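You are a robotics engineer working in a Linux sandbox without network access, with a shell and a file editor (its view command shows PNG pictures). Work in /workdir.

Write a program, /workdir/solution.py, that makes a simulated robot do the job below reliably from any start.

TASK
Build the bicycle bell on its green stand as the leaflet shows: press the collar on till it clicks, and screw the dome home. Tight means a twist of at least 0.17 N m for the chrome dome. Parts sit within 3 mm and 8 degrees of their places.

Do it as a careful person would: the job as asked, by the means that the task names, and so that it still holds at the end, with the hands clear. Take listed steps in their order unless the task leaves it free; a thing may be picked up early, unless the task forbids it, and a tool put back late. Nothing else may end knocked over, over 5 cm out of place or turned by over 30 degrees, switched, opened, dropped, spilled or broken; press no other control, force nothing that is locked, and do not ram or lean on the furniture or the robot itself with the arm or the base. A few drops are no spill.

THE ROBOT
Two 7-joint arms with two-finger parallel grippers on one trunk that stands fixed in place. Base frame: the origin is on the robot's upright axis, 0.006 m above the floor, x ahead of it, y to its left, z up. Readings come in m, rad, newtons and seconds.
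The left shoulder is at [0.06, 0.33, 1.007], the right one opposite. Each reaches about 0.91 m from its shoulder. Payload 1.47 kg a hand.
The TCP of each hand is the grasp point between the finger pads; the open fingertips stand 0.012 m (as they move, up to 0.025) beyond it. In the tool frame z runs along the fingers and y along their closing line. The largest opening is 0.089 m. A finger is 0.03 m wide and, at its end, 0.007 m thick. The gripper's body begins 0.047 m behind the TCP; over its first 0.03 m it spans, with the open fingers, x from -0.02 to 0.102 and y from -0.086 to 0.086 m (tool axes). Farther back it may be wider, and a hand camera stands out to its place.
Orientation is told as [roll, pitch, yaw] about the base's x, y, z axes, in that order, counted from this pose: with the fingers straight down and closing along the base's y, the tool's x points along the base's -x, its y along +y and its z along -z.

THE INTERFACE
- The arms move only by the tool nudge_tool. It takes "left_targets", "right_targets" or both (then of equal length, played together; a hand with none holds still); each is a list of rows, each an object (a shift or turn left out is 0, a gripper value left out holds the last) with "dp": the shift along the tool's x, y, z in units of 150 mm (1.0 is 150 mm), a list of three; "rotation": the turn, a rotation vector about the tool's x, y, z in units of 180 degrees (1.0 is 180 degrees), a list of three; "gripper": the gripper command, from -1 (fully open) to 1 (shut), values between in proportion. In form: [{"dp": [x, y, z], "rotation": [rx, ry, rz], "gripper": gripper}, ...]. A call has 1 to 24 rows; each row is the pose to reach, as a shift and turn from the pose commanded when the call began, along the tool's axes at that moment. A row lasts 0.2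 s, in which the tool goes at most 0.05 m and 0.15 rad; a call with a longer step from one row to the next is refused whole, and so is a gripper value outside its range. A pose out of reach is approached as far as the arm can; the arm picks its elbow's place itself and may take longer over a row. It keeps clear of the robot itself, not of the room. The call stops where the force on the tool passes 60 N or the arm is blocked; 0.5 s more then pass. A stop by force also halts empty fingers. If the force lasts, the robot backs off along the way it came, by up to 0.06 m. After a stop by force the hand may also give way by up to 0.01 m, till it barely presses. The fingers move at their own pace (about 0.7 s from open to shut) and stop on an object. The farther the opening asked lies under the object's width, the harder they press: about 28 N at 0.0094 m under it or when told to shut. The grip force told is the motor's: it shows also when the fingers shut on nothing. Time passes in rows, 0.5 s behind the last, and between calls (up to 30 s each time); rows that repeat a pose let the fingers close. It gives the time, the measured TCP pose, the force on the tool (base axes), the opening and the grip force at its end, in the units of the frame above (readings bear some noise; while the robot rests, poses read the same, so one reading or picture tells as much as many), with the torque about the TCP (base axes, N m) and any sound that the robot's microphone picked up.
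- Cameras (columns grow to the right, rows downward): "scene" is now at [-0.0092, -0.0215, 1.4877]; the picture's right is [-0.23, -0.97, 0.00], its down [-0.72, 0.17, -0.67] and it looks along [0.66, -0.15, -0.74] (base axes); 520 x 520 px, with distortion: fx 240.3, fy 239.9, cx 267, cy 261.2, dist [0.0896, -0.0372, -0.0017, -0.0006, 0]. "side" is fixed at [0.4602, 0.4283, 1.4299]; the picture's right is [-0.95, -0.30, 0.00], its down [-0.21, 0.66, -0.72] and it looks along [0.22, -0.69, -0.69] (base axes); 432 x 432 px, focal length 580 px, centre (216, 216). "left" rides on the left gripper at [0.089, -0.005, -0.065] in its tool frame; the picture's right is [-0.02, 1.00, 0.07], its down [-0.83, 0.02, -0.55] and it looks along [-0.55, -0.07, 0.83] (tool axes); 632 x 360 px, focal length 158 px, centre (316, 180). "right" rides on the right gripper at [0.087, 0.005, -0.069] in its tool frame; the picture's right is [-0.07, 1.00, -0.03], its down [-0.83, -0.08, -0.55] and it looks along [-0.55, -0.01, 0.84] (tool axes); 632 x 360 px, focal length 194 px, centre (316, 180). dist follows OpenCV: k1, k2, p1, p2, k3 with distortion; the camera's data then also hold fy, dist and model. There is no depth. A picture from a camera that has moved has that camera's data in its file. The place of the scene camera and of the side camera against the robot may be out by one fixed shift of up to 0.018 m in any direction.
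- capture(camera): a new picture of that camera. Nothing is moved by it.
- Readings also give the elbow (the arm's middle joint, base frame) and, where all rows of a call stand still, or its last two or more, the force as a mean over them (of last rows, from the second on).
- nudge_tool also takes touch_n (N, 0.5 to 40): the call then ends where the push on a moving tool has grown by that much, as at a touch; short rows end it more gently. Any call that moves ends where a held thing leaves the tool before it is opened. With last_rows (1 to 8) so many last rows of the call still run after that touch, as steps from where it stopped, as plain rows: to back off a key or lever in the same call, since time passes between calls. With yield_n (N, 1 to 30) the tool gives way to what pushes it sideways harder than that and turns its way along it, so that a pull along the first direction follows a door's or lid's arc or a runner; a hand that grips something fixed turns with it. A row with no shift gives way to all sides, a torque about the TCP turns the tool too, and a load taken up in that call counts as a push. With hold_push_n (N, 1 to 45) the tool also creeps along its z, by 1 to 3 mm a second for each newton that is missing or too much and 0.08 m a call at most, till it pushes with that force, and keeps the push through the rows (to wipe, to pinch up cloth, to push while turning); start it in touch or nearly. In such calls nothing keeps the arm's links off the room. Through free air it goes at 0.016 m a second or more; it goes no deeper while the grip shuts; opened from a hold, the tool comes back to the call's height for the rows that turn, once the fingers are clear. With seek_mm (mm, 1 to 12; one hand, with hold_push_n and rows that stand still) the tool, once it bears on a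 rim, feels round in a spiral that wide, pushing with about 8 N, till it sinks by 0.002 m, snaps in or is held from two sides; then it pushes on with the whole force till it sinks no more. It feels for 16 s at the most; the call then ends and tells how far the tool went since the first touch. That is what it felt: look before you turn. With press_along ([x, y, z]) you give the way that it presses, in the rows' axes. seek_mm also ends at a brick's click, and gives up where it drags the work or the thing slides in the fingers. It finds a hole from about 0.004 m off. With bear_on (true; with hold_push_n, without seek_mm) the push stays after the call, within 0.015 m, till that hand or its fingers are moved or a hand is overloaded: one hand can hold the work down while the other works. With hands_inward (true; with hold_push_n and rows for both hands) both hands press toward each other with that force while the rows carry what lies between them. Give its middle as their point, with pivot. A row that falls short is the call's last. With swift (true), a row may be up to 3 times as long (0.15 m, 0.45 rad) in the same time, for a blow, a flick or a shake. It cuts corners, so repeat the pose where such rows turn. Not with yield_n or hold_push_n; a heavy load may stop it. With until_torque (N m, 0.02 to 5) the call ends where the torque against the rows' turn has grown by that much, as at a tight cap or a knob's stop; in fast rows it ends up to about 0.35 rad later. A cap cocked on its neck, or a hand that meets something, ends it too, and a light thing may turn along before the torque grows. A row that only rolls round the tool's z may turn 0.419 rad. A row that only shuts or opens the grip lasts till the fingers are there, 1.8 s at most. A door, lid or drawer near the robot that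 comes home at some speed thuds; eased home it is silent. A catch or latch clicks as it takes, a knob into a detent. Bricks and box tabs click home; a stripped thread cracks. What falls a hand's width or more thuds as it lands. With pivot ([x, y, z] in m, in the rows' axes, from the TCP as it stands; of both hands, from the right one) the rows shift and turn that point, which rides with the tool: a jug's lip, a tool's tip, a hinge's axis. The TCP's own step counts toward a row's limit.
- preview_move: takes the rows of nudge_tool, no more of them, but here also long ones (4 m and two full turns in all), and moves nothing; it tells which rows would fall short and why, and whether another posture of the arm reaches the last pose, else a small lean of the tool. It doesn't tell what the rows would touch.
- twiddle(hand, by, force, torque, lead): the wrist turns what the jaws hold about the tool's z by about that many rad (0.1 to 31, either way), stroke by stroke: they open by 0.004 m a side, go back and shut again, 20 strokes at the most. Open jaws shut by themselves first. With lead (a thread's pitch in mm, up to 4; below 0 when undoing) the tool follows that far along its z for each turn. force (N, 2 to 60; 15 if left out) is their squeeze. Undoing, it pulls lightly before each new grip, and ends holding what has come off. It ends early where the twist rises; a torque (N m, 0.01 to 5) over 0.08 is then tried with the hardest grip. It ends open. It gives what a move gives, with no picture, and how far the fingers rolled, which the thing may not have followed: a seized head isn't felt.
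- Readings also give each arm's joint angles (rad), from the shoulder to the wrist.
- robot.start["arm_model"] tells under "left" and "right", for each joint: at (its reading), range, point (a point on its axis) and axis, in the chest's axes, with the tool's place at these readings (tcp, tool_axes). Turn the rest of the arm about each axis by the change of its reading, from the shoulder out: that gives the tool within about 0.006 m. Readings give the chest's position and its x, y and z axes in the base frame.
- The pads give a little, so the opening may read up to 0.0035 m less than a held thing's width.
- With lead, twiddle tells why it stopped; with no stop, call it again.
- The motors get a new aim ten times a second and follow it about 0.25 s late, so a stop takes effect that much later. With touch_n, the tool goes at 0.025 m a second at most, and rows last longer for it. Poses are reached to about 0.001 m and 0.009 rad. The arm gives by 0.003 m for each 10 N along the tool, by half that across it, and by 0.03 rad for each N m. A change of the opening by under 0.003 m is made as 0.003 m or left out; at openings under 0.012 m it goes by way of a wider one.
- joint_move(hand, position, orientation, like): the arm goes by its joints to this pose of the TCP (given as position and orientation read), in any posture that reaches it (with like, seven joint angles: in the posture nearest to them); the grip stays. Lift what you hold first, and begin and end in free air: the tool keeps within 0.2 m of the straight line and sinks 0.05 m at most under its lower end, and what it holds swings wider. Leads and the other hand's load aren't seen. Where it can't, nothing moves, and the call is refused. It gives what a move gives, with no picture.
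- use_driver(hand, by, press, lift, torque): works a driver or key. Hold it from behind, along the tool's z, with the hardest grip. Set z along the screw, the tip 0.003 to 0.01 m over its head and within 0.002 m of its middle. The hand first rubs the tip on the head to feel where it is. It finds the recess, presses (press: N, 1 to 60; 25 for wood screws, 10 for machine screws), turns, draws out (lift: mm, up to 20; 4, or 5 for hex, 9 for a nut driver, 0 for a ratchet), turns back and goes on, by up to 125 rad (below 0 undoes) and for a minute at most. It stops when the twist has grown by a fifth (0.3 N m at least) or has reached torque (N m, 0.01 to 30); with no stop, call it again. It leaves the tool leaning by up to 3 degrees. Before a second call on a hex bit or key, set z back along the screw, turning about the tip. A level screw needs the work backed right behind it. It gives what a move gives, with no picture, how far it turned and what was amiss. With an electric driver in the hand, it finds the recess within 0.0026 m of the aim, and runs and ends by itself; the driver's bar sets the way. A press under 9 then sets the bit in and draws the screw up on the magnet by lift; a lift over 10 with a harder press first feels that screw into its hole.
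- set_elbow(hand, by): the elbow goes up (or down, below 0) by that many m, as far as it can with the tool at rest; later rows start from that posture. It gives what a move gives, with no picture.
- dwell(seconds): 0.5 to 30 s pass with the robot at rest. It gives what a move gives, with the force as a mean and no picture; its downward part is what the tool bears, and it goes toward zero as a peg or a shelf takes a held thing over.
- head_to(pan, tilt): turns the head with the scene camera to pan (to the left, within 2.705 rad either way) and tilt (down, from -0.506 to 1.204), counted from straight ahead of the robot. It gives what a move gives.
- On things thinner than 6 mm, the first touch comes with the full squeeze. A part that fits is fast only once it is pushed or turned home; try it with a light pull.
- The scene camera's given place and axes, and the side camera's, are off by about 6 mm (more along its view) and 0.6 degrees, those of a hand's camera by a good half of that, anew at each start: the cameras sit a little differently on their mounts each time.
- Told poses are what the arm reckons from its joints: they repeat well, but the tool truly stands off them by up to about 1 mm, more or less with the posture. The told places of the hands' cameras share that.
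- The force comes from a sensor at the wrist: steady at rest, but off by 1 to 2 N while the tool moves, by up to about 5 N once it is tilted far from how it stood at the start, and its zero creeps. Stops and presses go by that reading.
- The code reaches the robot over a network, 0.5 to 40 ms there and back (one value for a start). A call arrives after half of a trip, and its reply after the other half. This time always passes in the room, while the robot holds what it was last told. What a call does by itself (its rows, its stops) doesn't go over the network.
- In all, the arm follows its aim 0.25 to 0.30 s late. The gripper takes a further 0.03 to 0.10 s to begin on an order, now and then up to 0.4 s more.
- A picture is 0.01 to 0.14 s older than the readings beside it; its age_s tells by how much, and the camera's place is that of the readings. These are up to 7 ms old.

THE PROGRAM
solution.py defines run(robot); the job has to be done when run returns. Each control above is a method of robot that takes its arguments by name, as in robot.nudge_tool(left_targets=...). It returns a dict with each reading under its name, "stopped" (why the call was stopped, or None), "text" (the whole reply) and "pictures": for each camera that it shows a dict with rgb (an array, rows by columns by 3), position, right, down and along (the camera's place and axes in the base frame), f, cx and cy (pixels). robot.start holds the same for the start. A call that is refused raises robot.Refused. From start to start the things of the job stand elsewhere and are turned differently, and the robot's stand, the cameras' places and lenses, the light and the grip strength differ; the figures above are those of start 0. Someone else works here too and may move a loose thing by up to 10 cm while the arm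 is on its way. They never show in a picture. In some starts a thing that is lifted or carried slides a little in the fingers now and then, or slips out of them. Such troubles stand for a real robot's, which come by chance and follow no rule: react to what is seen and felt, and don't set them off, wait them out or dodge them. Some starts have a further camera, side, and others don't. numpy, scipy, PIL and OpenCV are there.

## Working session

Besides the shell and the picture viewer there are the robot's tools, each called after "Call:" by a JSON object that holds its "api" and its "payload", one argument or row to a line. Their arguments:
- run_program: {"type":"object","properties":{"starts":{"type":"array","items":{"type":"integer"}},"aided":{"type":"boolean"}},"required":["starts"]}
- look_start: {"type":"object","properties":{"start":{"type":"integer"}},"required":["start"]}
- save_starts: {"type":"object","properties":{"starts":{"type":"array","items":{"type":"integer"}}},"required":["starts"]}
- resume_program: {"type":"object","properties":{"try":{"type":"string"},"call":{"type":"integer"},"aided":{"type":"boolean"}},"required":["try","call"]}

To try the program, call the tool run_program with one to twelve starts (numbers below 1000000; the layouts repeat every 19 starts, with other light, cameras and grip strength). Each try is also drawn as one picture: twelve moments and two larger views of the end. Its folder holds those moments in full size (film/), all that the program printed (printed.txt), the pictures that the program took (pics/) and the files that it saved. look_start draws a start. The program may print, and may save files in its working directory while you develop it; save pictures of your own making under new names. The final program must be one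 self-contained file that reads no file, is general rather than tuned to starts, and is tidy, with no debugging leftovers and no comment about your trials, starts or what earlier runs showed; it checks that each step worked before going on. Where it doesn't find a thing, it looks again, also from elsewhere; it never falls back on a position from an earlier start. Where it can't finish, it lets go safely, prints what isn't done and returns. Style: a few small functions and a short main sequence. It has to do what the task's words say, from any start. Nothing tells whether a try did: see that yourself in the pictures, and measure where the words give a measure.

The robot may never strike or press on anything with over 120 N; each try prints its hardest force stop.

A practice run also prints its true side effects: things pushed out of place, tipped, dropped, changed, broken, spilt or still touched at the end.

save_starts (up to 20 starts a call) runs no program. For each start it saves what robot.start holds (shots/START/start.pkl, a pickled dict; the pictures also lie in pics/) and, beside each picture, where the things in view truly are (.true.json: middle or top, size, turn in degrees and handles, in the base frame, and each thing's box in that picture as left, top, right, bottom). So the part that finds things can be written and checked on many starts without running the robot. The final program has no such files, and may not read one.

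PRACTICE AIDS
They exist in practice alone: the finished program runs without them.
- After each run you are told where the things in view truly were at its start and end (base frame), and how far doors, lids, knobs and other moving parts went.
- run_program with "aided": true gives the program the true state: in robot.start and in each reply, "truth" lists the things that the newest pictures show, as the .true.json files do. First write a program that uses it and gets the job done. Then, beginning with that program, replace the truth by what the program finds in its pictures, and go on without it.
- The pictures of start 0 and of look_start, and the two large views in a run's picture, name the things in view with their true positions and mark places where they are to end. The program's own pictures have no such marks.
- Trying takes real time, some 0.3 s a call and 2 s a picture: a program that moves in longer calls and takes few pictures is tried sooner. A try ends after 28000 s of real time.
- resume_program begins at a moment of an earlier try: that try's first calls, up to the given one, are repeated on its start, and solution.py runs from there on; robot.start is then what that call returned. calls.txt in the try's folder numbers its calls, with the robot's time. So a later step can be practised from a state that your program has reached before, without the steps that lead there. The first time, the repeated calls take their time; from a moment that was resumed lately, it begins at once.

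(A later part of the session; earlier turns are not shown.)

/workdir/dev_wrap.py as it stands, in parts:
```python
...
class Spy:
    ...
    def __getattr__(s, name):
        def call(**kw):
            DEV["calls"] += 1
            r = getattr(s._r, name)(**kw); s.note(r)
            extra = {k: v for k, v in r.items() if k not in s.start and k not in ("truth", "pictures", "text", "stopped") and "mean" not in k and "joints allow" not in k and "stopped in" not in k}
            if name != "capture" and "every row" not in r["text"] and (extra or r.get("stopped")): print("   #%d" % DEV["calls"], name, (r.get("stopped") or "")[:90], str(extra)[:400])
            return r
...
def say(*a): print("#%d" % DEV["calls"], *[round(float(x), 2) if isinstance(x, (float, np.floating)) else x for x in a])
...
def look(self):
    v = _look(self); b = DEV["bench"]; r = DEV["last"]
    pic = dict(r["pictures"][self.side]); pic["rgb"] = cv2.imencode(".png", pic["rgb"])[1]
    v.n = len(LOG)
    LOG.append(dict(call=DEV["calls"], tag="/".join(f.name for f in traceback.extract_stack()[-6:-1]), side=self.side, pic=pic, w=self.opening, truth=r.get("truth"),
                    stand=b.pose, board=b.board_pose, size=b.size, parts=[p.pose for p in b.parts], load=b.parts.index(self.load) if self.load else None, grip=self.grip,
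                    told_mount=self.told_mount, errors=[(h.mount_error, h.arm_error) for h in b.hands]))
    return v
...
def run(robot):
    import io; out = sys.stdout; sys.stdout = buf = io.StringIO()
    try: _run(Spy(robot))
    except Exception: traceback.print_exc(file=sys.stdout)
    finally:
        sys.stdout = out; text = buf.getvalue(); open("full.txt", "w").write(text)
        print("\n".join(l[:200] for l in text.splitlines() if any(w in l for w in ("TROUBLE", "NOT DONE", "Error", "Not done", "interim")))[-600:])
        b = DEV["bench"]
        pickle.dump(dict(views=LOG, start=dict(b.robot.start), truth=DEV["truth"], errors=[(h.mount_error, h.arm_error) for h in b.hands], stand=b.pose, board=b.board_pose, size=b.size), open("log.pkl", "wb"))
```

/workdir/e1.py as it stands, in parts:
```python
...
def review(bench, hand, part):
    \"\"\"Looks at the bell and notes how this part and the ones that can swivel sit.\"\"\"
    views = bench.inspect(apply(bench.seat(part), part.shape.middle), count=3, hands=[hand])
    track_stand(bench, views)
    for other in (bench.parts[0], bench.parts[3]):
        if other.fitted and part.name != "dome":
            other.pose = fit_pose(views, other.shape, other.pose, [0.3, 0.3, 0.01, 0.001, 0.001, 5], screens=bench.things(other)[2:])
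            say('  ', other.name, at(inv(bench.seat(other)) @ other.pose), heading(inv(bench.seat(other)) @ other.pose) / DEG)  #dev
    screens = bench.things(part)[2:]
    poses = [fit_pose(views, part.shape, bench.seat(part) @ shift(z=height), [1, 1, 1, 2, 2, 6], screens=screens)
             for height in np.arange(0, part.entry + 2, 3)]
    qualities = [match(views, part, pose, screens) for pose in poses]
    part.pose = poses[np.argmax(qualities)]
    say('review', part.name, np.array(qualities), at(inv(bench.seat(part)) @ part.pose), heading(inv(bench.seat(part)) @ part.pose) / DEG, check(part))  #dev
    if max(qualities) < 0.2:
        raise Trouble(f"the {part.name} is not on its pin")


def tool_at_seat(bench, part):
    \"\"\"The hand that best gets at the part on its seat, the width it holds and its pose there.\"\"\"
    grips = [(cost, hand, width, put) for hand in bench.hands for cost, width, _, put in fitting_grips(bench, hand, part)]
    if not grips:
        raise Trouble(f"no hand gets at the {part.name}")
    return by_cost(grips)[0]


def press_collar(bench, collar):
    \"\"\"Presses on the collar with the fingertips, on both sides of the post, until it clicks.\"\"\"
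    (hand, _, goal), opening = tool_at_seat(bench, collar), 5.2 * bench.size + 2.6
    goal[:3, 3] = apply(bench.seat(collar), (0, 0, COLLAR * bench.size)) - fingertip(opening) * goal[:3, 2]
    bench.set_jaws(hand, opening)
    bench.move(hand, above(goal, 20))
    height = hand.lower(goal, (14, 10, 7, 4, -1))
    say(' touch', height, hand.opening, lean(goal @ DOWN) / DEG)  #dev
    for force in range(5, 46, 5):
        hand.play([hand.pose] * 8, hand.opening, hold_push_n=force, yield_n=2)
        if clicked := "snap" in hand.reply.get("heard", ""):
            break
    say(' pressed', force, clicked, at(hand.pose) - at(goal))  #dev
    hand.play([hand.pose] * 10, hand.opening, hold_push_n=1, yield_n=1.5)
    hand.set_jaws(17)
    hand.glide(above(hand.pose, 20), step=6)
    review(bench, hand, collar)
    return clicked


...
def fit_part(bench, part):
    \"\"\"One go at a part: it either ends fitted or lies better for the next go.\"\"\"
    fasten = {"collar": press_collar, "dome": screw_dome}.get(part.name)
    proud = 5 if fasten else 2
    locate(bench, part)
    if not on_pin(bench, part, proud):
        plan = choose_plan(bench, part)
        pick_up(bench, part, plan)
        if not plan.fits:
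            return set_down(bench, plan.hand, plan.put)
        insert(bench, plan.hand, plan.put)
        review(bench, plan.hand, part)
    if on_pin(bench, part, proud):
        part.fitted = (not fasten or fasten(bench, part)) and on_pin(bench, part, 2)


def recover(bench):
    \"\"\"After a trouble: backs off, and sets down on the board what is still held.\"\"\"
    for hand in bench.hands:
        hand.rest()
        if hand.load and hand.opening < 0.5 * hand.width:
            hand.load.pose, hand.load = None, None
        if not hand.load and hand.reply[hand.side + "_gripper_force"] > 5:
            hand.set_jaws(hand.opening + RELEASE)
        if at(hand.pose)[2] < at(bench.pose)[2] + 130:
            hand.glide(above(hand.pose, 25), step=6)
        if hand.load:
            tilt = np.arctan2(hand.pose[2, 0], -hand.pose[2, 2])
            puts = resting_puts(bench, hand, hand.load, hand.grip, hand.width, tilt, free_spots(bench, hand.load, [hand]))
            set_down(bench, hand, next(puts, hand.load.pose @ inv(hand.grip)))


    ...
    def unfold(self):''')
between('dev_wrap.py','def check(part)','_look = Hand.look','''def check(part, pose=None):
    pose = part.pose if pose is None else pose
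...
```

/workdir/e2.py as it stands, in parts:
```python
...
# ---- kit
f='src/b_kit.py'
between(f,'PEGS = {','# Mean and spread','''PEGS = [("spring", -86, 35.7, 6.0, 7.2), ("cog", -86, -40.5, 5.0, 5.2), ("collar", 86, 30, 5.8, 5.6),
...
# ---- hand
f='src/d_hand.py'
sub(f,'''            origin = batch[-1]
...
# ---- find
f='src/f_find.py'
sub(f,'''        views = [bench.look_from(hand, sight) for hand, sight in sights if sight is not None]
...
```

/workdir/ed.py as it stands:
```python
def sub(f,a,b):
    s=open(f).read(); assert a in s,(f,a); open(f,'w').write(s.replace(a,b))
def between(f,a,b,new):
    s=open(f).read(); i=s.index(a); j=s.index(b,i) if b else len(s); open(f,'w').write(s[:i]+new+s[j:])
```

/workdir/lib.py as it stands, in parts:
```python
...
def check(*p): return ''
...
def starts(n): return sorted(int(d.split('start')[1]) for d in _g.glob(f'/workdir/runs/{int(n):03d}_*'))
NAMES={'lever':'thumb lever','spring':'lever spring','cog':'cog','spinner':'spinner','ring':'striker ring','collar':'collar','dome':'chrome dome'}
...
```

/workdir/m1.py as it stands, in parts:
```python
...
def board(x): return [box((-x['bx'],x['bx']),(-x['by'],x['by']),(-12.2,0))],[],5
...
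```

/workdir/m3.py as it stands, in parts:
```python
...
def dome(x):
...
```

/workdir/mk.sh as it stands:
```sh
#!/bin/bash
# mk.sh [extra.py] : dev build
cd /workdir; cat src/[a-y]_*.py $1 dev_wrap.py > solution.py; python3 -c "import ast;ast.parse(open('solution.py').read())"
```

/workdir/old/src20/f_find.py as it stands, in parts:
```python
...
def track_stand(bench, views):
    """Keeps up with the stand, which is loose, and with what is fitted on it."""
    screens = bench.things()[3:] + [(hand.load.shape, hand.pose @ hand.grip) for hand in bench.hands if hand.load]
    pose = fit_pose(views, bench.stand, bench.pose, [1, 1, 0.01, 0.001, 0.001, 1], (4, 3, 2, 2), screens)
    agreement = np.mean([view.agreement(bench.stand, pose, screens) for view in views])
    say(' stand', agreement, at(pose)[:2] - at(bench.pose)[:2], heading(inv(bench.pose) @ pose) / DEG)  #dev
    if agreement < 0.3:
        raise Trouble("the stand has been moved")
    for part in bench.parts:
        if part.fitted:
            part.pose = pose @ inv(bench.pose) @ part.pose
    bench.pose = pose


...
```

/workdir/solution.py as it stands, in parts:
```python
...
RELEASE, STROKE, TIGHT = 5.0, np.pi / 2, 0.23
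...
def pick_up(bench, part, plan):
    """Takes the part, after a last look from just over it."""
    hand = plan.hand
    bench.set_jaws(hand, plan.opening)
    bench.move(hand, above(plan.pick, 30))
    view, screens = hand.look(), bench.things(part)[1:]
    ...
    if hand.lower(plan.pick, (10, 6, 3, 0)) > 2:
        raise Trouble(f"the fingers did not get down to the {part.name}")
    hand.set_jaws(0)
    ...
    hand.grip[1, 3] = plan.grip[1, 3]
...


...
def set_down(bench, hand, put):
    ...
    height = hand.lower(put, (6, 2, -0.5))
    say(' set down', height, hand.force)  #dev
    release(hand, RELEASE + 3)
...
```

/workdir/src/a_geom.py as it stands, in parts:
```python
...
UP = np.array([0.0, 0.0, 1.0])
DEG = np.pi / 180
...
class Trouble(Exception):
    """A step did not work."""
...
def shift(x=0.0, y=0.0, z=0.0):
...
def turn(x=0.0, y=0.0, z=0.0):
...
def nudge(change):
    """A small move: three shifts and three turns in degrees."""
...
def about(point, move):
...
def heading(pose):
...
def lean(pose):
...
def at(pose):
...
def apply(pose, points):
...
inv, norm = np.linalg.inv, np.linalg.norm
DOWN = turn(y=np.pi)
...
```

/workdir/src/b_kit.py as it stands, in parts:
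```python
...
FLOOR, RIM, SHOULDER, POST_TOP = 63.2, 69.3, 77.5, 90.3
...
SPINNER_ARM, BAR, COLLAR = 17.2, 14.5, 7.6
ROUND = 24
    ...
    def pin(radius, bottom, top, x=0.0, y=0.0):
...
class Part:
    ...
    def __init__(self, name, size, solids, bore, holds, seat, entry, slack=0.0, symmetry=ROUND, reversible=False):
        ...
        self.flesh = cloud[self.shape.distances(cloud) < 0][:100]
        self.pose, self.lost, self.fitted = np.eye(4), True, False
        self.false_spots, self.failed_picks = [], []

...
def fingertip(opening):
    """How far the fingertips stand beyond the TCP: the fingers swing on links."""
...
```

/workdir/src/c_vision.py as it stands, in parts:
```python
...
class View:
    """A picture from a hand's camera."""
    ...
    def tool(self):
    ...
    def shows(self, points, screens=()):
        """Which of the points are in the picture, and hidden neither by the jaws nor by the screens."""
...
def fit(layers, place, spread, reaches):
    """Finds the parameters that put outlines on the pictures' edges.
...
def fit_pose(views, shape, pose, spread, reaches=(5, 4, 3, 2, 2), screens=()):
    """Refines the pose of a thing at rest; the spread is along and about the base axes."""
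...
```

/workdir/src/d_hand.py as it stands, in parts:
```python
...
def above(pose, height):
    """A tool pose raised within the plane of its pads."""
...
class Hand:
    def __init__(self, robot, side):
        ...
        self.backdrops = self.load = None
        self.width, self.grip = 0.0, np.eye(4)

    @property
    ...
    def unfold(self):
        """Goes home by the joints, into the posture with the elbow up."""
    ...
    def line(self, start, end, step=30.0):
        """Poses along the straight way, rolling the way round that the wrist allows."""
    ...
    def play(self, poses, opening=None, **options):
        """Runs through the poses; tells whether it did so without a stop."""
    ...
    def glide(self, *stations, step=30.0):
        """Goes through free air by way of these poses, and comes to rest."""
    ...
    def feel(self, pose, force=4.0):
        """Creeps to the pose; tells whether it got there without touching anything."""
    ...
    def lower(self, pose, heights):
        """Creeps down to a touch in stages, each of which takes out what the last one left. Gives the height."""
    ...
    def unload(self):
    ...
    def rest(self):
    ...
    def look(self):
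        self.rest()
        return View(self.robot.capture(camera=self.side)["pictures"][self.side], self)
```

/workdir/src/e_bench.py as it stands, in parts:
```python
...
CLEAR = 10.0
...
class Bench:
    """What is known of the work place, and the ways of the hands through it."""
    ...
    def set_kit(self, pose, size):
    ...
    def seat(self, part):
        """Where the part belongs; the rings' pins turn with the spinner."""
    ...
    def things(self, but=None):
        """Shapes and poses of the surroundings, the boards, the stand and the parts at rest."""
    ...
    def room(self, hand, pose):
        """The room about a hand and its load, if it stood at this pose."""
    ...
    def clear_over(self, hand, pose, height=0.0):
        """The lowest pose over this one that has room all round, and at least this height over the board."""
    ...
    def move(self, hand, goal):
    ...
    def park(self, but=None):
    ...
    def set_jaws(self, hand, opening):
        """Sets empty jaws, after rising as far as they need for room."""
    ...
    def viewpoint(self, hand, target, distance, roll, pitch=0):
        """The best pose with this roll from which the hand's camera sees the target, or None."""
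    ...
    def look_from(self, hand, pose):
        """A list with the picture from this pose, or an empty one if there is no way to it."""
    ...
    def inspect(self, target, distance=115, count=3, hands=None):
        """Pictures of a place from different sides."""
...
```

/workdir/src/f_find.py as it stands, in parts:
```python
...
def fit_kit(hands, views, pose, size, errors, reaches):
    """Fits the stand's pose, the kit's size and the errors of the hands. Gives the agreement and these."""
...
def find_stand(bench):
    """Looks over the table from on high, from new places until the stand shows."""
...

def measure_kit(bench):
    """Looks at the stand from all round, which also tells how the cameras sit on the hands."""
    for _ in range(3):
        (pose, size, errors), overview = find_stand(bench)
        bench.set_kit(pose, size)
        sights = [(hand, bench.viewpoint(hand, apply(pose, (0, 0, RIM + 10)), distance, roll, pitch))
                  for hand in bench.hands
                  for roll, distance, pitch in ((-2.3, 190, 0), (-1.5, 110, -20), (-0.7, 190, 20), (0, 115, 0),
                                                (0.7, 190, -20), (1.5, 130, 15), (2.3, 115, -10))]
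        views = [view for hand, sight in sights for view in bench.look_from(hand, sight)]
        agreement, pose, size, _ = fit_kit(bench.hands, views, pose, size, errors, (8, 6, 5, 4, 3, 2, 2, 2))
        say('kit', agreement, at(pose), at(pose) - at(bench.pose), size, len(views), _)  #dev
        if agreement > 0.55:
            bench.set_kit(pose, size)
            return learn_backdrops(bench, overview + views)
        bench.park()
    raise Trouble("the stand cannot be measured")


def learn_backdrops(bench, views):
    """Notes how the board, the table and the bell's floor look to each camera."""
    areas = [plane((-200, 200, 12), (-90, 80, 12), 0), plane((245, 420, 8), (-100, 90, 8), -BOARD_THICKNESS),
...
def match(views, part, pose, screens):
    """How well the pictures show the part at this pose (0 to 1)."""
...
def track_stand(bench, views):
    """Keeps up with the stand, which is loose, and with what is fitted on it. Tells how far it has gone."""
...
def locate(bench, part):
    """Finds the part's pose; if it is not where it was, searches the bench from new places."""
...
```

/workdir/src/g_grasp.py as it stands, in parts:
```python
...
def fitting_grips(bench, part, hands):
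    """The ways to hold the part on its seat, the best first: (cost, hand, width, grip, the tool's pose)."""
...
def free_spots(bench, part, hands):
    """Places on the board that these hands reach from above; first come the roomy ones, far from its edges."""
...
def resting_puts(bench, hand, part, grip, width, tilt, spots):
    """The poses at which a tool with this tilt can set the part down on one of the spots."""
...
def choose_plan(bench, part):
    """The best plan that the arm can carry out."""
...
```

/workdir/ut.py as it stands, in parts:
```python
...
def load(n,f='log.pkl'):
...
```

```bash
cd /workdir && cat > src/h_build.py <<'E'


# ---------------------------------------------------------------- handling the parts

PROUD, TIGHT = 4.5, 0.23


def grasp(bench, part, plan):
    """Closes the jaws on the part, after a last look from just over it."""
    hand = plan.hand
    bench.set_jaws(hand, plan.opening)
    bench.move(hand, above(plan.pick, 30))
    view, screens = hand.look(), bench.things(part)[1:]
    pose = fit_pose([view], part.shape, part.pose, [2, 2, 0.01, 0.001, 0.001, 3], screens=screens)
    in_sight = view.shows(apply(pose, part.flesh), screens).mean() > 0.5
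    say(' hover', match([view], part, pose, screens), in_sight, at(pose) - at(part.pose))  #dev
    if in_sight and (match([view], part, pose, screens) < 0.15 or norm(at(pose) - at(part.pose)) > 2.5):
        raise Trouble(f"the {part.name} is no longer where it was")
    part.failed_picks.append(plan.pick)
    if hand.lower(plan.pick, (16, 10, 6, 3, 0)) > 2:
        raise Trouble(f"the fingers did not get down to the {part.name}")
    hand.set_jaws(0)
    say(' closed', hand.opening, plan.width, at(inv(plan.pick) @ hand.pose), hand.force)  #dev
    if abs(hand.opening - plan.width) > 1.2 + 0.08 * plan.width:
        raise Trouble(f"the jaws did not close on the {part.name} as they should")


def lift(part, plan):
    """Lifts the part, and feels on the way that nothing heavy comes along."""
    hand = plan.hand
    hand.load, hand.width, hand.grip = part, plan.width, inv(hand.pose) @ plan.pick @ plan.grip
    hand.grip[1, 3] = plan.grip[1, 3]
    part.failed_picks.pop()
    start = hand.pose
    if not hand.play(hand.line(start, above(start, 30), 4), touch_n=6):
        hand.play(hand.line(hand.pose, start, 2))
        hand.unload().failed_picks.append(plan.pick)
        raise Trouble(f"the {part.name} is caught")
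    say(' lifted', hand.opening, hand.force)  #dev


def let_go(hand, spare=RELEASE):
    if hand.load:
        hand.unload()
    hand.set_jaws(hand.opening + spare)
    hand.glide(above(hand.pose, 25), step=6)


def set_down(bench, hand, put):
    bench.move(hand, above(put, 15))
    height = hand.lower(put, (6, 2, -0.5))
    say(' set down', height, hand.force)  #dev
    let_go(hand, RELEASE + 3)


def check_grip(hand, view):
    """Sees how the part sits between the pads, where it may have slid."""
    def rated(slide, weight):
        def place(change):
            return [view.tool @ about(fingertip(hand.opening) * UP, nudge(slide + change)) @ hand.grip]

        spread = [0.5, 0.3, 0.5, 0.5, 2, 0.5] if weight == 1 else [1, 0.5, 1.5, 0.5, 6, 0.5]
        pose = place(fit([(view, hand.load.shape, ())], place, spread, (4, 3, 2, 2)))[0]
        return weight * match([view], hand.load, pose, ()), pose

    found = [rated(np.zeros(6), 1)] + [rated(np.array([d / 2, 0, d, 0, 0, 0]), 0.75) for d in (-4, -2, 0, 2, 4)]
    say(' in hand', np.array([one[0] for one in found]), at(inv(view.tool) @ max(found, key=lambda one: one[0])[1]) - at(hand.grip))  #dev
    hand.grip = inv(view.tool) @ max(found, key=lambda one: one[0])[1]
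    say('  held', check(hand.load, hand.pose @ hand.grip))  #dev


def insert(bench, hand, put):
    """Lines the held part up with its pin and slides it down; feels for the pin if it does not go."""
    part = hand.load
    bench.move(hand, bench.clear_over(hand, above(put, part.entry + 8)))
    hand.play(hand.line(hand.pose, above(put, part.entry + 5), 4), touch_n=4)
    view = hand.look()
    if track_stand(bench, [view]) > 3:
        raise Trouble("the stand has been moved")
    check_grip(hand, view)
    goal = shift(*at(bench.seat(part)) - at(put @ hand.grip)) @ put
    stages = (part.entry + 3, part.entry + 1, *np.arange(part.entry - 3, part.slack + 1, -5), part.slack - 1)
    if hand.lower(goal, stages) > PROUD:
        say(' blocked', at(hand.pose) - at(goal), hand.force)  #dev
        hand.play([hand.pose] * 3, hold_push_n=6, seek_mm=4, press_along=list(-hand.pose[2, :3]))
    say(' lowered', at(hand.pose) - at(goal), hand.force)  #dev
    if at(hand.pose)[2] - at(goal)[2] > PROUD:
        raise Trouble(f"the {part.name} does not go down its pin")
    let_go(hand)


def swivel(hand, put):
    """Turns a part that is held on its pin."""
    hand.play(hand.line(hand.pose, put, 1) + [put] * 2, touch_n=6)
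    let_go(hand)


def on_pin(bench, part, proud=PROUD, askew=180):
    """Tells whether the part is in its place, though maybe so much too high and so many degrees askew."""
    errors = inv(bench.seat(part)) @ part.pose @ part.twins
    return any(norm(at(error)[:2]) < 1.8 and abs(at(error)[2]) < proud and lean(error) < 6.5 * DEG
               and (part.symmetry == ROUND or abs(heading(error)) < askew * DEG) for error in errors)


def seated(bench, part):
    return on_pin(bench, part, 2, 5)


def review(bench, hand, part):
    """Looks at the bell and notes how this part sits, and whether the ones that can swivel have stayed."""
    views = bench.inspect(apply(bench.seat(part), part.shape.middle), hands=[hand])
    track_stand(bench, views)
    for other in bench.parts[:1 if part.name == "dome" else 6]:
        if other.fitted and other.symmetry != ROUND:
            other.pose = fit_pose(views, other.shape, other.pose, [0.3, 0.3, 0.01, 0.001, 0.001, 5],
                                  screens=bench.things(other)[2:])
            other.fitted = seated(bench, other)
            say('  ', other.name, at(inv(bench.seat(other)) @ other.pose), heading(inv(bench.seat(other)) @ other.pose) / DEG)  #dev
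        elif other.fitted:
            other.pose = bench.seat(other)
    screens = bench.things(part)[2:]
    poses = [fit_pose(views, part.shape, bench.seat(part) @ shift(z=height), [1, 1, 1, 2, 2, 6], screens=screens)
             for height in np.arange(0, part.entry + 2, 3)]
    qualities = [match(views, part, pose, screens) for pose in poses]
    part.pose, part.lost = poses[np.argmax(qualities)], max(qualities) < 0.2
    say('review', part.name, np.array(qualities), at(inv(bench.seat(part)) @ part.pose), heading(inv(bench.seat(part)) @ part.pose) / DEG, check(part))  #dev
    if part.lost:
        raise Trouble(f"the {part.name} is not on its pin")


# ---------------------------------------------------------------- the collar and the dome

def tool_at_seat(bench, part):
    """The hand that best gets at the part on its seat, the width it holds and its pose there."""
    for _, hand, width, _, put in fitting_grips(bench, part, bench.hands):
        return hand, width, put
    raise Trouble(f"no hand gets at the {part.name}")


def press_collar(bench, collar):
    """Presses on the collar with the fingertips, on both sides of the post, until it clicks."""
    (hand, _, goal), opening = tool_at_seat(bench, collar), 5.2 * bench.size + 2.6
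    goal[:3, 3] = apply(bench.seat(collar), (0, 0, COLLAR * bench.size)) - fingertip(opening) * goal[:3, 2]
    bench.set_jaws(hand, opening)
    bench.move(hand, above(goal, 20))
    height = hand.lower(goal, (14, 10, 7, 4, -2))
    say(' touch', height, hand.opening, lean(goal @ DOWN) / DEG)  #dev
    for force in range(5, 46, 5):
        hand.play([hand.pose] * 8, hand.opening, hold_push_n=force, yield_n=2)
        collar.loose = "snap" not in hand.reply.get("heard", "")
        if not collar.loose:
            break
    say(' pressed', force, collar.loose, at(hand.pose) - at(goal))  #dev
    hand.play([hand.pose] * 10, hand.opening, hold_push_n=1, yield_n=1.5)
    let_go(hand, 8)
    review(bench, hand, collar)
    if collar.loose and height < 1:
        collar.pose = collar.pose @ collar.flip
        raise Trouble("the collar went down without a click, as it does when it is upside down")


def run_down(hand, start, width, axis):
    """Turns the dome stroke by stroke until it bears. Ends with open jaws about it, ready for a new stroke."""
    for _ in range(24):
        hand.set_jaws(0)
        free = hand.play([shift(z=-1.5) @ about(axis, turn(z=-angle)) @ start
                          for angle in np.linspace(0, STROKE, 14)[1:]], until_torque=0.07)
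        say(' stroke', at(hand.pose)[2], hand.force, hand.torque[2] * 1000, heading(hand.pose @ inv(start)) / DEG)  #dev
        start = shift(z=at(hand.pose)[2] - at(start)[2]) @ start
        hand.set_jaws(width + 8)
        hand.glide(above(start, 1.5))
        hand.feel(start)
        if not free:
            return
    raise Trouble("the dome does not draw down")


def tighten(hand, axis):
    """Twists the dome on in small steps; tells whether the twist felt at the wrist has come up to tight."""
    slack, twist = hand.twist(axis), 0
    hand.set_jaws(0)
    hand.play([hand.pose] * 5, hold_push_n=7)
    for _ in range(16):
        angle = np.clip((TIGHT + 0.015 - twist) / 0.012, 1, 5) * DEG
        hand.play([about(axis, turn(z=-angle)) @ hand.pose] * 3, hold_push_n=7)
        twist = hand.twist(axis) - slack
        say(' twist', twist * 1000, hand.force, heading(hand.pose) / DEG, at(hand.pose) - axis)  #dev
        if twist > TIGHT:
            break
    hand.play([hand.pose] * 5, hold_push_n=1)
    return twist > TIGHT


def screw_dome(bench, dome):
    (hand, width, start), axis = tool_at_seat(bench, dome), at(bench.pose)
    start = shift(z=at(dome.pose)[2] - at(bench.seat(dome))[2]) @ start
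    bench.set_jaws(hand, width + 10)
    bench.move(hand, above(start, 25))
    if hand.lower(start, (12, 4, 0)) > 2:
        raise Trouble("the fingers did not get down to the dome")
    run_down(hand, start, width, axis)
    dome.loose = not tighten(hand, axis)
    let_go(hand, 10)
    review(bench, hand, dome)


# ---------------------------------------------------------------- the job

def fit_part(bench, part):
    """One go at a part: it either ends fitted or lies better for the next go."""
    locate(bench, part)
    if not (on_pin(bench, part) if part.loose else seated(bench, part)):
        plan = choose_plan(bench, part)
        grasp(bench, part, plan)
        if plan.fits and on_pin(bench, part, 2):
            swivel(plan.hand, plan.put)
        elif plan.fits:
            lift(part, plan)
            insert(bench, plan.hand, plan.put)
        else:
            lift(part, plan)
            return set_down(bench, plan.hand, plan.put)
        review(bench, plan.hand, part)
    if part.loose and on_pin(bench, part):
        {"collar": press_collar, "dome": screw_dome}[part.name](bench, part)
    part.fitted = seated(bench, part) and not part.loose


def put_away(bench, hand):
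    """Sets a held part down on a free place of the board."""
    track_stand(bench, bench.inspect(apply(bench.pose, RIM * UP), 170, 2))
    tilt = np.arctan2(hand.pose[2, 0], -hand.pose[2, 2])
    spots = free_spots(bench, hand.load, [hand])
    puts = resting_puts(bench, hand, hand.load, hand.grip, hand.width, tilt, spots)
    set_down(bench, hand, next(puts, hand.load.pose @ inv(hand.grip)))


def clear_hands(bench):
    """Lets go safely, backs off and takes both hands home."""
    for hand in bench.hands:
        hand.rest()
        if not hand.load and hand.opening > 1 and hand.reply[hand.side + "_gripper_force"] > 5:
            hand.set_jaws(hand.opening + RELEASE)
        if bench.room(hand, hand.pose) < CLEAR:
            hand.play(hand.line(hand.pose, above(hand.pose, 30), 4), touch_n=10)
        if hand.load:
            put_away(bench, hand)
    bench.park()
    for hand in bench.hands:
        hand.unfold()


def attempt(step, bench, *arguments):
    """Runs a step, and tells whether it went without trouble."""
    try:
        step(bench, *arguments)
    except (Trouble, bench.robot.Refused) as trouble:
        print("Trouble:", trouble)
        return False
    return True


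def run(robot):
    bench = Bench(robot)
    measured = any(attempt(measure_kit, bench) for _ in range(3))
    while measured and (part := next((part for part in bench.parts if not part.fitted), None)) and part.goes < 16:
        part.goes += 1
        if not attempt(fit_part, bench, part):
            any(attempt(clear_hands, bench) for _ in range(3))
    any(attempt(clear_hands, bench) for _ in range(3))
    missing = [part.name for part in bench.parts if not part.fitted]
    print("Not done: " + ", ".join(missing) if missing else "The bell is built.")
E
cat > e3.py <<'E'
from ed import *
sub('src/b_kit.py','''        self.pose, self.lost, self.fitted = np.eye(4), True, False
        self.false_spots, self.failed_picks = [], []''','''        self.pose, self.lost, self.fitted, self.loose = np.eye(4), True, False, name in ("collar", "dome")
        self.goes, self.false_spots, self.failed_picks = 0, [], []''')
between('src/f_find.py','def measure_kit','def learn_backdrops','''def measure_kit(bench):
    """Looks at the stand from all round, which also tells how the cameras sit on the hands."""
    bench.park()
    for hand in bench.hands:
        hand.unfold()
    (pose, size, errors), overview = find_stand(bench)
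    bench.set_kit(pose, size)
    sights = [(hand, bench.viewpoint(hand, apply(pose, (0, 0, RIM + 10)), distance, roll, pitch))
              for hand in bench.hands
              for roll, distance, pitch in ((-2.3, 190, 0), (-1.5, 110, -20), (-0.7, 190, 20), (0, 115, 0),
                                            (0.7, 190, -20), (1.5, 130, 15), (2.3, 115, -10))]
    views = [view for hand, sight in sights for view in bench.look_from(hand, sight)]
    agreement, pose, size, _ = fit_kit(bench.hands, views or overview, pose, size, errors, (8, 6, 5, 4, 3, 2, 2, 2))
    say('kit', agreement, at(pose), at(pose) - at(bench.pose), size, len(views), _)  #dev
    if agreement < 0.55 or len(views) < 7:
        raise Trouble("the stand cannot be measured")
    bench.set_kit(pose, size)
    learn_backdrops(bench, overview + views)


''')
E
python3 e3.py; grep -n "joint_move\|joints allow" runs/020_start3/full.txt | head; sed -n 1,6p runs/020_start3/calls.txt | cut -c1-200
```

```text
1 5.7 s joint_move
2 10.9 s joint_move
3 15.4 s nudge_tool
4 16.4 s dwell
5 16.4 s capture
6 19.2 s nudge_tool
```

```bash
cd /workdir && cat > e3.py <<'E'
from ed import *
h='src/h_build.py'
sub('src/f_find.py','''    bench.park()
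    for hand in bench.hands:
        hand.unfold()
    (pose''','''    bench.park()
    (pose''')
sub('src/d_hand.py','''        self.rest()
        return View(''','''        self.rest()
        self.free_force = self.force
        return View(''')
sub('src/d_hand.py','''        self.width, self.grip = 0.0, np.eye(4)
''','''        self.width, self.grip, self.free_force = 0.0, np.eye(4), self.force
''')
between(h,'    start = hand.pose\n','def let_go','''    start = hand.pose
    if not hand.feel(above(start, 3), 9) or hand.force[2] < hand.free_force[2] - 2.5:
        say(' caught', hand.force, hand.free_force)  #dev
        hand.play([start] * 3)
        hand.unload().failed_picks.append(plan.pick)
        raise Trouble(f"the {part.name} is caught")
    say(' lifted', hand.opening, hand.force - hand.free_force)  #dev
    hand.glide(above(start, 30), step=6)


''')
sub(h,'''    bench.park()
    for hand in bench.hands:
        hand.unfold()
''','''    bench.park()
    unfold_arms(bench)
''')
sub(h,'''def clear_hands(bench):''','''def unfold_arms(bench):
    for hand in bench.hands:
        hand.unfold()


def clear_hands(bench):''')
sub(h,'''    bench = Bench(robot)
''','''    bench = Bench(robot)
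    attempt(unfold_arms, bench)
''')
d='dev_wrap.py'
sub(d,'''parts=[p.pose for p in b.parts],''','''parts=[None if p.lost else p.pose for p in b.parts], fitted=[p.fitted for p in b.parts], edge=b.next_edge, joints=self.reply[self.side + "_joint angles"],''')
sub(d,'''("TROUBLE", "NOT DONE", "Error", "Not done", "interim")))[-600:])''','''("Trouble", "Error", "Not done", "built")))[-500:])''')
sub(d,'''str(extra)[:400])''','''str(extra)[:400], [np.round(r.get(k + "_joint angles", []), 1) for k in ("left", "right") if k + "_targets" in kw and "short" in str(extra) + str(r.get("stopped"))] or "")''')
E
python3 e3.py; cat > t12.py <<'E'
# offline check_grip on all logged insert views
from lib import *
import sys
for s in starts(sys.argv[1]):
    try: b,V=views(sys.argv[1],s);learn_backdrops(b,V[:18])
    except Exception: continue
    for v in V:
        i=v.r['load']
        if i is None or 'insert' not in v.tag: continue
        p=b.parts[i];h=v.hand;h.load,h.grip,h.opening=p,v.r['grip'],v.opening
        if at(v.tool@h.grip)[2]<at(b.pose@p.seat)[2]+p.entry: continue
        T=[t for t in v.r['truth'] if t['name']==NAMES[p.name]];m=apply(v.tool@h.grip,p.shape.middle)
        t=min(T,key=lambda t:norm(1000*np.array(t['centre'])-m))
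        print(s,p.name,'true',(v.tool[:3,:3].T@(1000*np.array(t['centre'])-m)).round(1),end=' ')
        import lib;o=lib.say;lib.say=lambda *a:o(*a) if 'in hand' in a[0] else None;check_grip(h,v);lib.say=o
E
python3 t12.py 20
```

```text
0 lever true [ 1.2 -2.9  0. ]  in hand [0.53 0.13 0.33 0.4  0.4  0.17] [0.24 0.08 0.35]
0 spring true [-0.1 -0.3  0.6]  in hand [0.29 0.09 0.1  0.21 0.2  0.23] [ 0.04 -0.    0.06]
0 cog true [-0.1  0.3  0. ]  in hand [0.08 0.05 0.05 0.06 0.05 0.02] [ 0.1  -0.1   0.07]
0 spinner true [ 0.  -0.7  0.7]  in hand [0.53 0.11 0.2  0.41 0.41 0.18] [ 0.42 -0.16  0.48]
0 ring true [0.1 0.2 0.4]  in hand [0.56 0.13 0.26 0.42 0.31 0.28] [ 0.04 -0.08  0.05]
0 ring true [ 0.  -0.3  0.4]  in hand [0.54 0.21 0.32 0.4  0.39 0.27] [ 0.33 -0.08  0.3 ]
0 collar true [ 0.2 -0.1 -0. ]  in hand [0.5  0.15 0.2  0.38 0.22 0.23] [0.05 0.04 0.06]
0 dome true [ 0.6 -0.7  0.1]  in hand [0.33 0.06 0.25 0.24 0.24 0.08] [0.05 0.03 0.17]
3 lever true [ 1.  -2.6 -0.3]  in hand [0.38 0.05 0.29 0.29 0.24 0.08] [0.12 0.   0.03]
3 spring true [0.5 0.2 0.6]  in hand [0.4  0.21 0.17 0.31 0.25 0.19] [0.17 0.01 0.2 ]
3 cog true [-0.1 -0.5 -0.1]  in hand [0.19 0.05 0.06 0.14 0.14 0.11] [ 0.22 -0.03  0.2 ]
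4 lever true [-1.3  3.9 -0.7]  in hand [0.48 0.07 0.37 0.37 0.31 0.08] [-0.41  0.04 -0.35]
4 spring true [0.4 0.6 0.1]  in hand [0.42 0.15 0.23 0.32 0.27 0.21] [-0.09 -0.02 -0.1 ]
4 cog true [ 0.4  0.1 -0.8]  in hand [0.08 0.04 0.04 0.06 0.06 0.04] [0.08 0.03 0.23]
4 spinner true [-1.2  0.9 -4.1]  in hand [0.22 0.29 0.29 0.21 0.14 0.12] [-1.2   0.11 -2.64]
4 ring true [-1.   0.4 -0.7]  in hand [0.47 0.22 0.22 0.36 0.23 0.17] [-0.2   0.04 -0.22]
4 ring true [-0.8  1.  -0.1]  in hand [0.48 0.27 0.27 0.36 0.23 0.22] [-0.26  0.07 -0.3 ]
7 lever true [ 1.  -2.8  0.5]  in hand [0.35 0.04 0.06 0.27 0.25 0.09] [ 0.57 -0.04  0.35]
8 lever true [ 1.4 -2.  -0.2]  in hand [0.39 0.06 0.31 0.31 0.27 0.09] [ 0.12 -0.08  0.17]
8 spring true [ 1.   0.5 -0.1]  in hand [0.33 0.14 0.23 0.26 0.27 0.19] [-0.03  0.08  0.01]
8 cog true [ 0.1  0.8 -0.4]  in hand [0.11 0.02 0.03 0.08 0.07 0.07] [0.26 0.03 0.28]
8 spinner true [-0.4  0.2 -0.5]  in hand [0.39 0.09 0.21 0.3  0.27 0.17] [0.38 0.09 0.25]
8 ring true [-0.   0.1 -0.8]  in hand [0.5  0.21 0.23 0.39 0.2  0.22] [-0.19  0.   -0.21]
8 ring true [-0.1 -0.4 -0.8]  in hand [0.52 0.19 0.27 0.41 0.23 0.23] [0.19 0.03 0.15]
8 collar true [-0.3 -0.7  0. ]  in hand [0.55 0.13 0.28 0.41 0.19 0.18] [0.02 0.02 0.05]
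10 lever true [ 0.5 -2.9 -0.5]  in hand [0.39 0.08 0.3  0.3  0.25 0.08] [-0.19 -0.05 -0.12]
10 spring true [ 0.4  0.2 -0.2]  in hand [0.38 0.13 0.25 0.29 0.24 0.19] [-0.11  0.11 -0.07]
```

```bash
cd /workdir && ./mk.sh && python3 -m pyflakes solution.py 2>&1 | head; cat runs/020_start2/full.txt | tail -12 | cut -c1-200
```

```text
python3.13: No module named pyflakes
TROUBLE the fingers did not get down to the lever
#181 locate lever 0.75 [-238.2  -68.4  -11.1] lean 0 | true d [2.5 1.5 0.1] tilt 0
#183 plan lever right FIT w 1.96 6.96 lean 0.0 0.0 ends 0.0 at [ -1.82 -16.61  57.51] yaw 125.8 grip [ 0.   28.85 30.71] room 1.17
#186  hover 0.57 [ 1.24  0.09 -0.  ]
   #191 nudge_tool stopped in row 8 (right hand): the force on the tool changed by as much as was asked; the  {}
TROUBLE the fingers did not get down to the lever
#204 locate lever 0.72 [-238.4  -68.3  -11.1] lean 0 | true d [2.4 1.4 0.1] tilt 0
#206 plan lever right FIT w 1.96 6.96 lean 0.0 0.0 ends 0.0 at [ -1.82 -16.61  57.51] yaw 125.8 grip [ 0.   28.85 30.71] room 1.05
#209  hover 0.6 [ 0.96 -0.09 -0.  ]
   #214 nudge_tool stopped in row 8 (right hand): the force on the tool changed by as much as was asked; the  {}
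TROUBLE the fingers did not get down to the lever
NOT DONE lever
```

Call:
{"api": "run_program", "payload": {
  "starts": [2,9],
  "aided": true
}}

```text
start 2: the program ran to its end; ended at 1549 s after 550 calls; force stops 0; side effects: none; picture: runs/021_start2/film.png
truly, at the start (base frame, m): thumb lever middle [0.611, 0.049, 0.759], turned -175.0 degrees; lever spring middle [0.682, -0.127, 0.77], turned 141.0 degrees; cog middle [0.613, -0.117, 0.77], turned -116.0 degrees; spinner middle [0.704, -0.037, 0.77], turned -151.0 degrees; striker ring middle [0.579, -0.319, 0.77], turned 96.0 degrees; chrome dome middle [0.687, -0.366, 0.771], turned -40.0 degrees; black lock nut middle [0.609, 0.119, 0.77], turned -96.0 degrees; lock washer middle [0.605, 0.174, 0.771], turned -96.0 degrees; hub cone middle [0.669, 0.113, 0.771], turned -96.0 degrees; snap ring middle [0.666, 0.188, 0.771], turned -96.0 degrees; bell base middle [0.637, -0.201, 0.802], turned -98.0 degrees; driver middle [0.74, 0.116, 0.772], turned -96.0 degrees; bicycle bell board middle [0.634, -0.2, 0.761], turned -98.0 degrees; hub sprocket middle [0.658, 0.278, 0.77], turned -96.0 degrees; ball cage middle [0.751, 0.196, 0.764], turned -96.0 degrees
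truly, at the end (base frame, m): thumb lever middle [0.621, -0.199, 0.828], turned -95.0 degrees; lever spring middle [0.624, -0.206, 0.824], turned 128.0 degrees; cog middle [0.64, -0.222, 0.823], turned -132.0 degrees; spinner middle [0.641, -0.21, 0.828], turned -95.0 degrees; striker ring middle [0.579, -0.318, 0.77], turned 96.0 degrees; chrome dome middle [0.687, -0.366, 0.771], turned -40.0 degrees; hub sprocket middle [0.658, 0.278, 0.77], turned -96.0 degrees; bell base middle [0.64, -0.209, 0.802], turned -95.0 degrees; lock washer middle [0.605, 0.174, 0.771], turned -96.0 degrees; bicycle bell board middle [0.634, -0.2, 0.761], turned -98.0 degrees; snap ring middle [0.666, 0.188, 0.771], turned -96.0 degrees; axle stand middle [0.736, 0.382, 0.823], turned -96.0 degrees; hub gear board middle [0.707, 0.381, 0.762], turned -96.0 degrees; black lock nut middle [0.609, 0.119, 0.77], turned -96.0 degrees; ball ring middle [0.757, 0.28, 0.768], turned -96.0 degrees; carrier plate middle [0.709, 0.482, 0.773], turned -96.0 degrees
ing cannot be taken where it lies
Trouble: the ring cannot be taken where it lies
Trouble: the ring cannot be taken where it lies
Trouble: the ring cannot be taken where it lies
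Trouble: the ring cannot be taken where it lies
Trouble: the ring cannot be taken where it lies
Trouble: the ring cannot be taken where it lies
Trouble: the ring cannot be taken where it lies
Trouble: the ring cannot be taken where it lies
Trouble: the ring cannot be taken where it lies
Not done: ring, ring, collar, dome

start 9: the program ran to its end; ended at 246 s after 164 calls; force stops 0; side effects: none; picture: runs/021_start9/film.png
truly, at the start (base frame, m): thumb lever middle [0.701, 0.059, 0.771], turned -27.0 degrees; lever spring middle [0.643, 0.285, 0.765], turned -166.0 degrees; cog middle [0.581, 0.251, 0.771], turned 88.0 degrees; spinner middle [0.512, 0.331, 0.771], turned -119.0 degrees; striker ring middle [0.617, 0.087, 0.771], turned -92.0 degrees; collar middle [0.701, 0.094, 0.765], turned -164.0 degrees; chrome dome middle [0.685, -0.045, 0.768], turned -63.0 degrees; black lock nut middle [0.492, 0.469, 0.769], turned -76.0 degrees; bell base middle [0.639, 0.179, 0.805], turned -76.0 degrees; hub cone middle [0.549, 0.483, 0.77], turned -76.0 degrees; lock washer middle [0.469, 0.519, 0.77], turned -76.0 degrees; bicycle bell board middle [0.635, 0.178, 0.761], turned -76.0 degrees
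truly, at the end (base frame, m): thumb lever middle [0.701, 0.059, 0.771], turned -27.0 degrees; lever spring middle [0.643, 0.285, 0.765], turned -166.0 degrees; cog middle [0.581, 0.251, 0.771], turned 88.0 degrees; spinner middle [0.512, 0.331, 0.771], turned -119.0 degrees; striker ring middle [0.617, 0.087, 0.771], turned -92.0 degrees; striker ring middle [0.629, 0.039, 0.771], turned -64.0 degrees; collar middle [0.701, 0.094, 0.765], turned -164.0 degrees; chrome dome middle [0.685, -0.045, 0.768], turned -63.0 degrees; hub cone middle [0.549, 0.483, 0.77], turned -76.0 degrees; bell base middle [0.639, 0.179, 0.805], turned -76.0 degrees; driver middle [0.614, 0.51, 0.771], turned -76.0 degrees; bicycle bell board middle [0.635, 0.178, 0.761], turned -76.0 degrees; snap ring middle [0.521, 0.551, 0.77], turned -76.0 degrees; leaflet middle [0.846, 0.236, 0.883], turned -76.0 degrees; ball cage middle [0.597, 0.587, 0.763], turned -76.0 degrees; hub sprocket middle [0.483, 0.633, 0.769], turned -76.0 degrees
ce cannot be seen
Trouble: no way is free for the right hand
Trouble: no way is free for the right hand
Trouble: no way is free for the right hand
Trouble: a place cannot be seen
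Trouble: no way is free for the right hand
Trouble: no way is free for the right hand
Trouble: no way is free for the right hand
Trouble: no way is free for the right hand
Trouble: no way is free for the right hand
Trouble: no way is free for the right hand
Not done: lever, spring, cog, spinner, ring, ring, collar, dome
```

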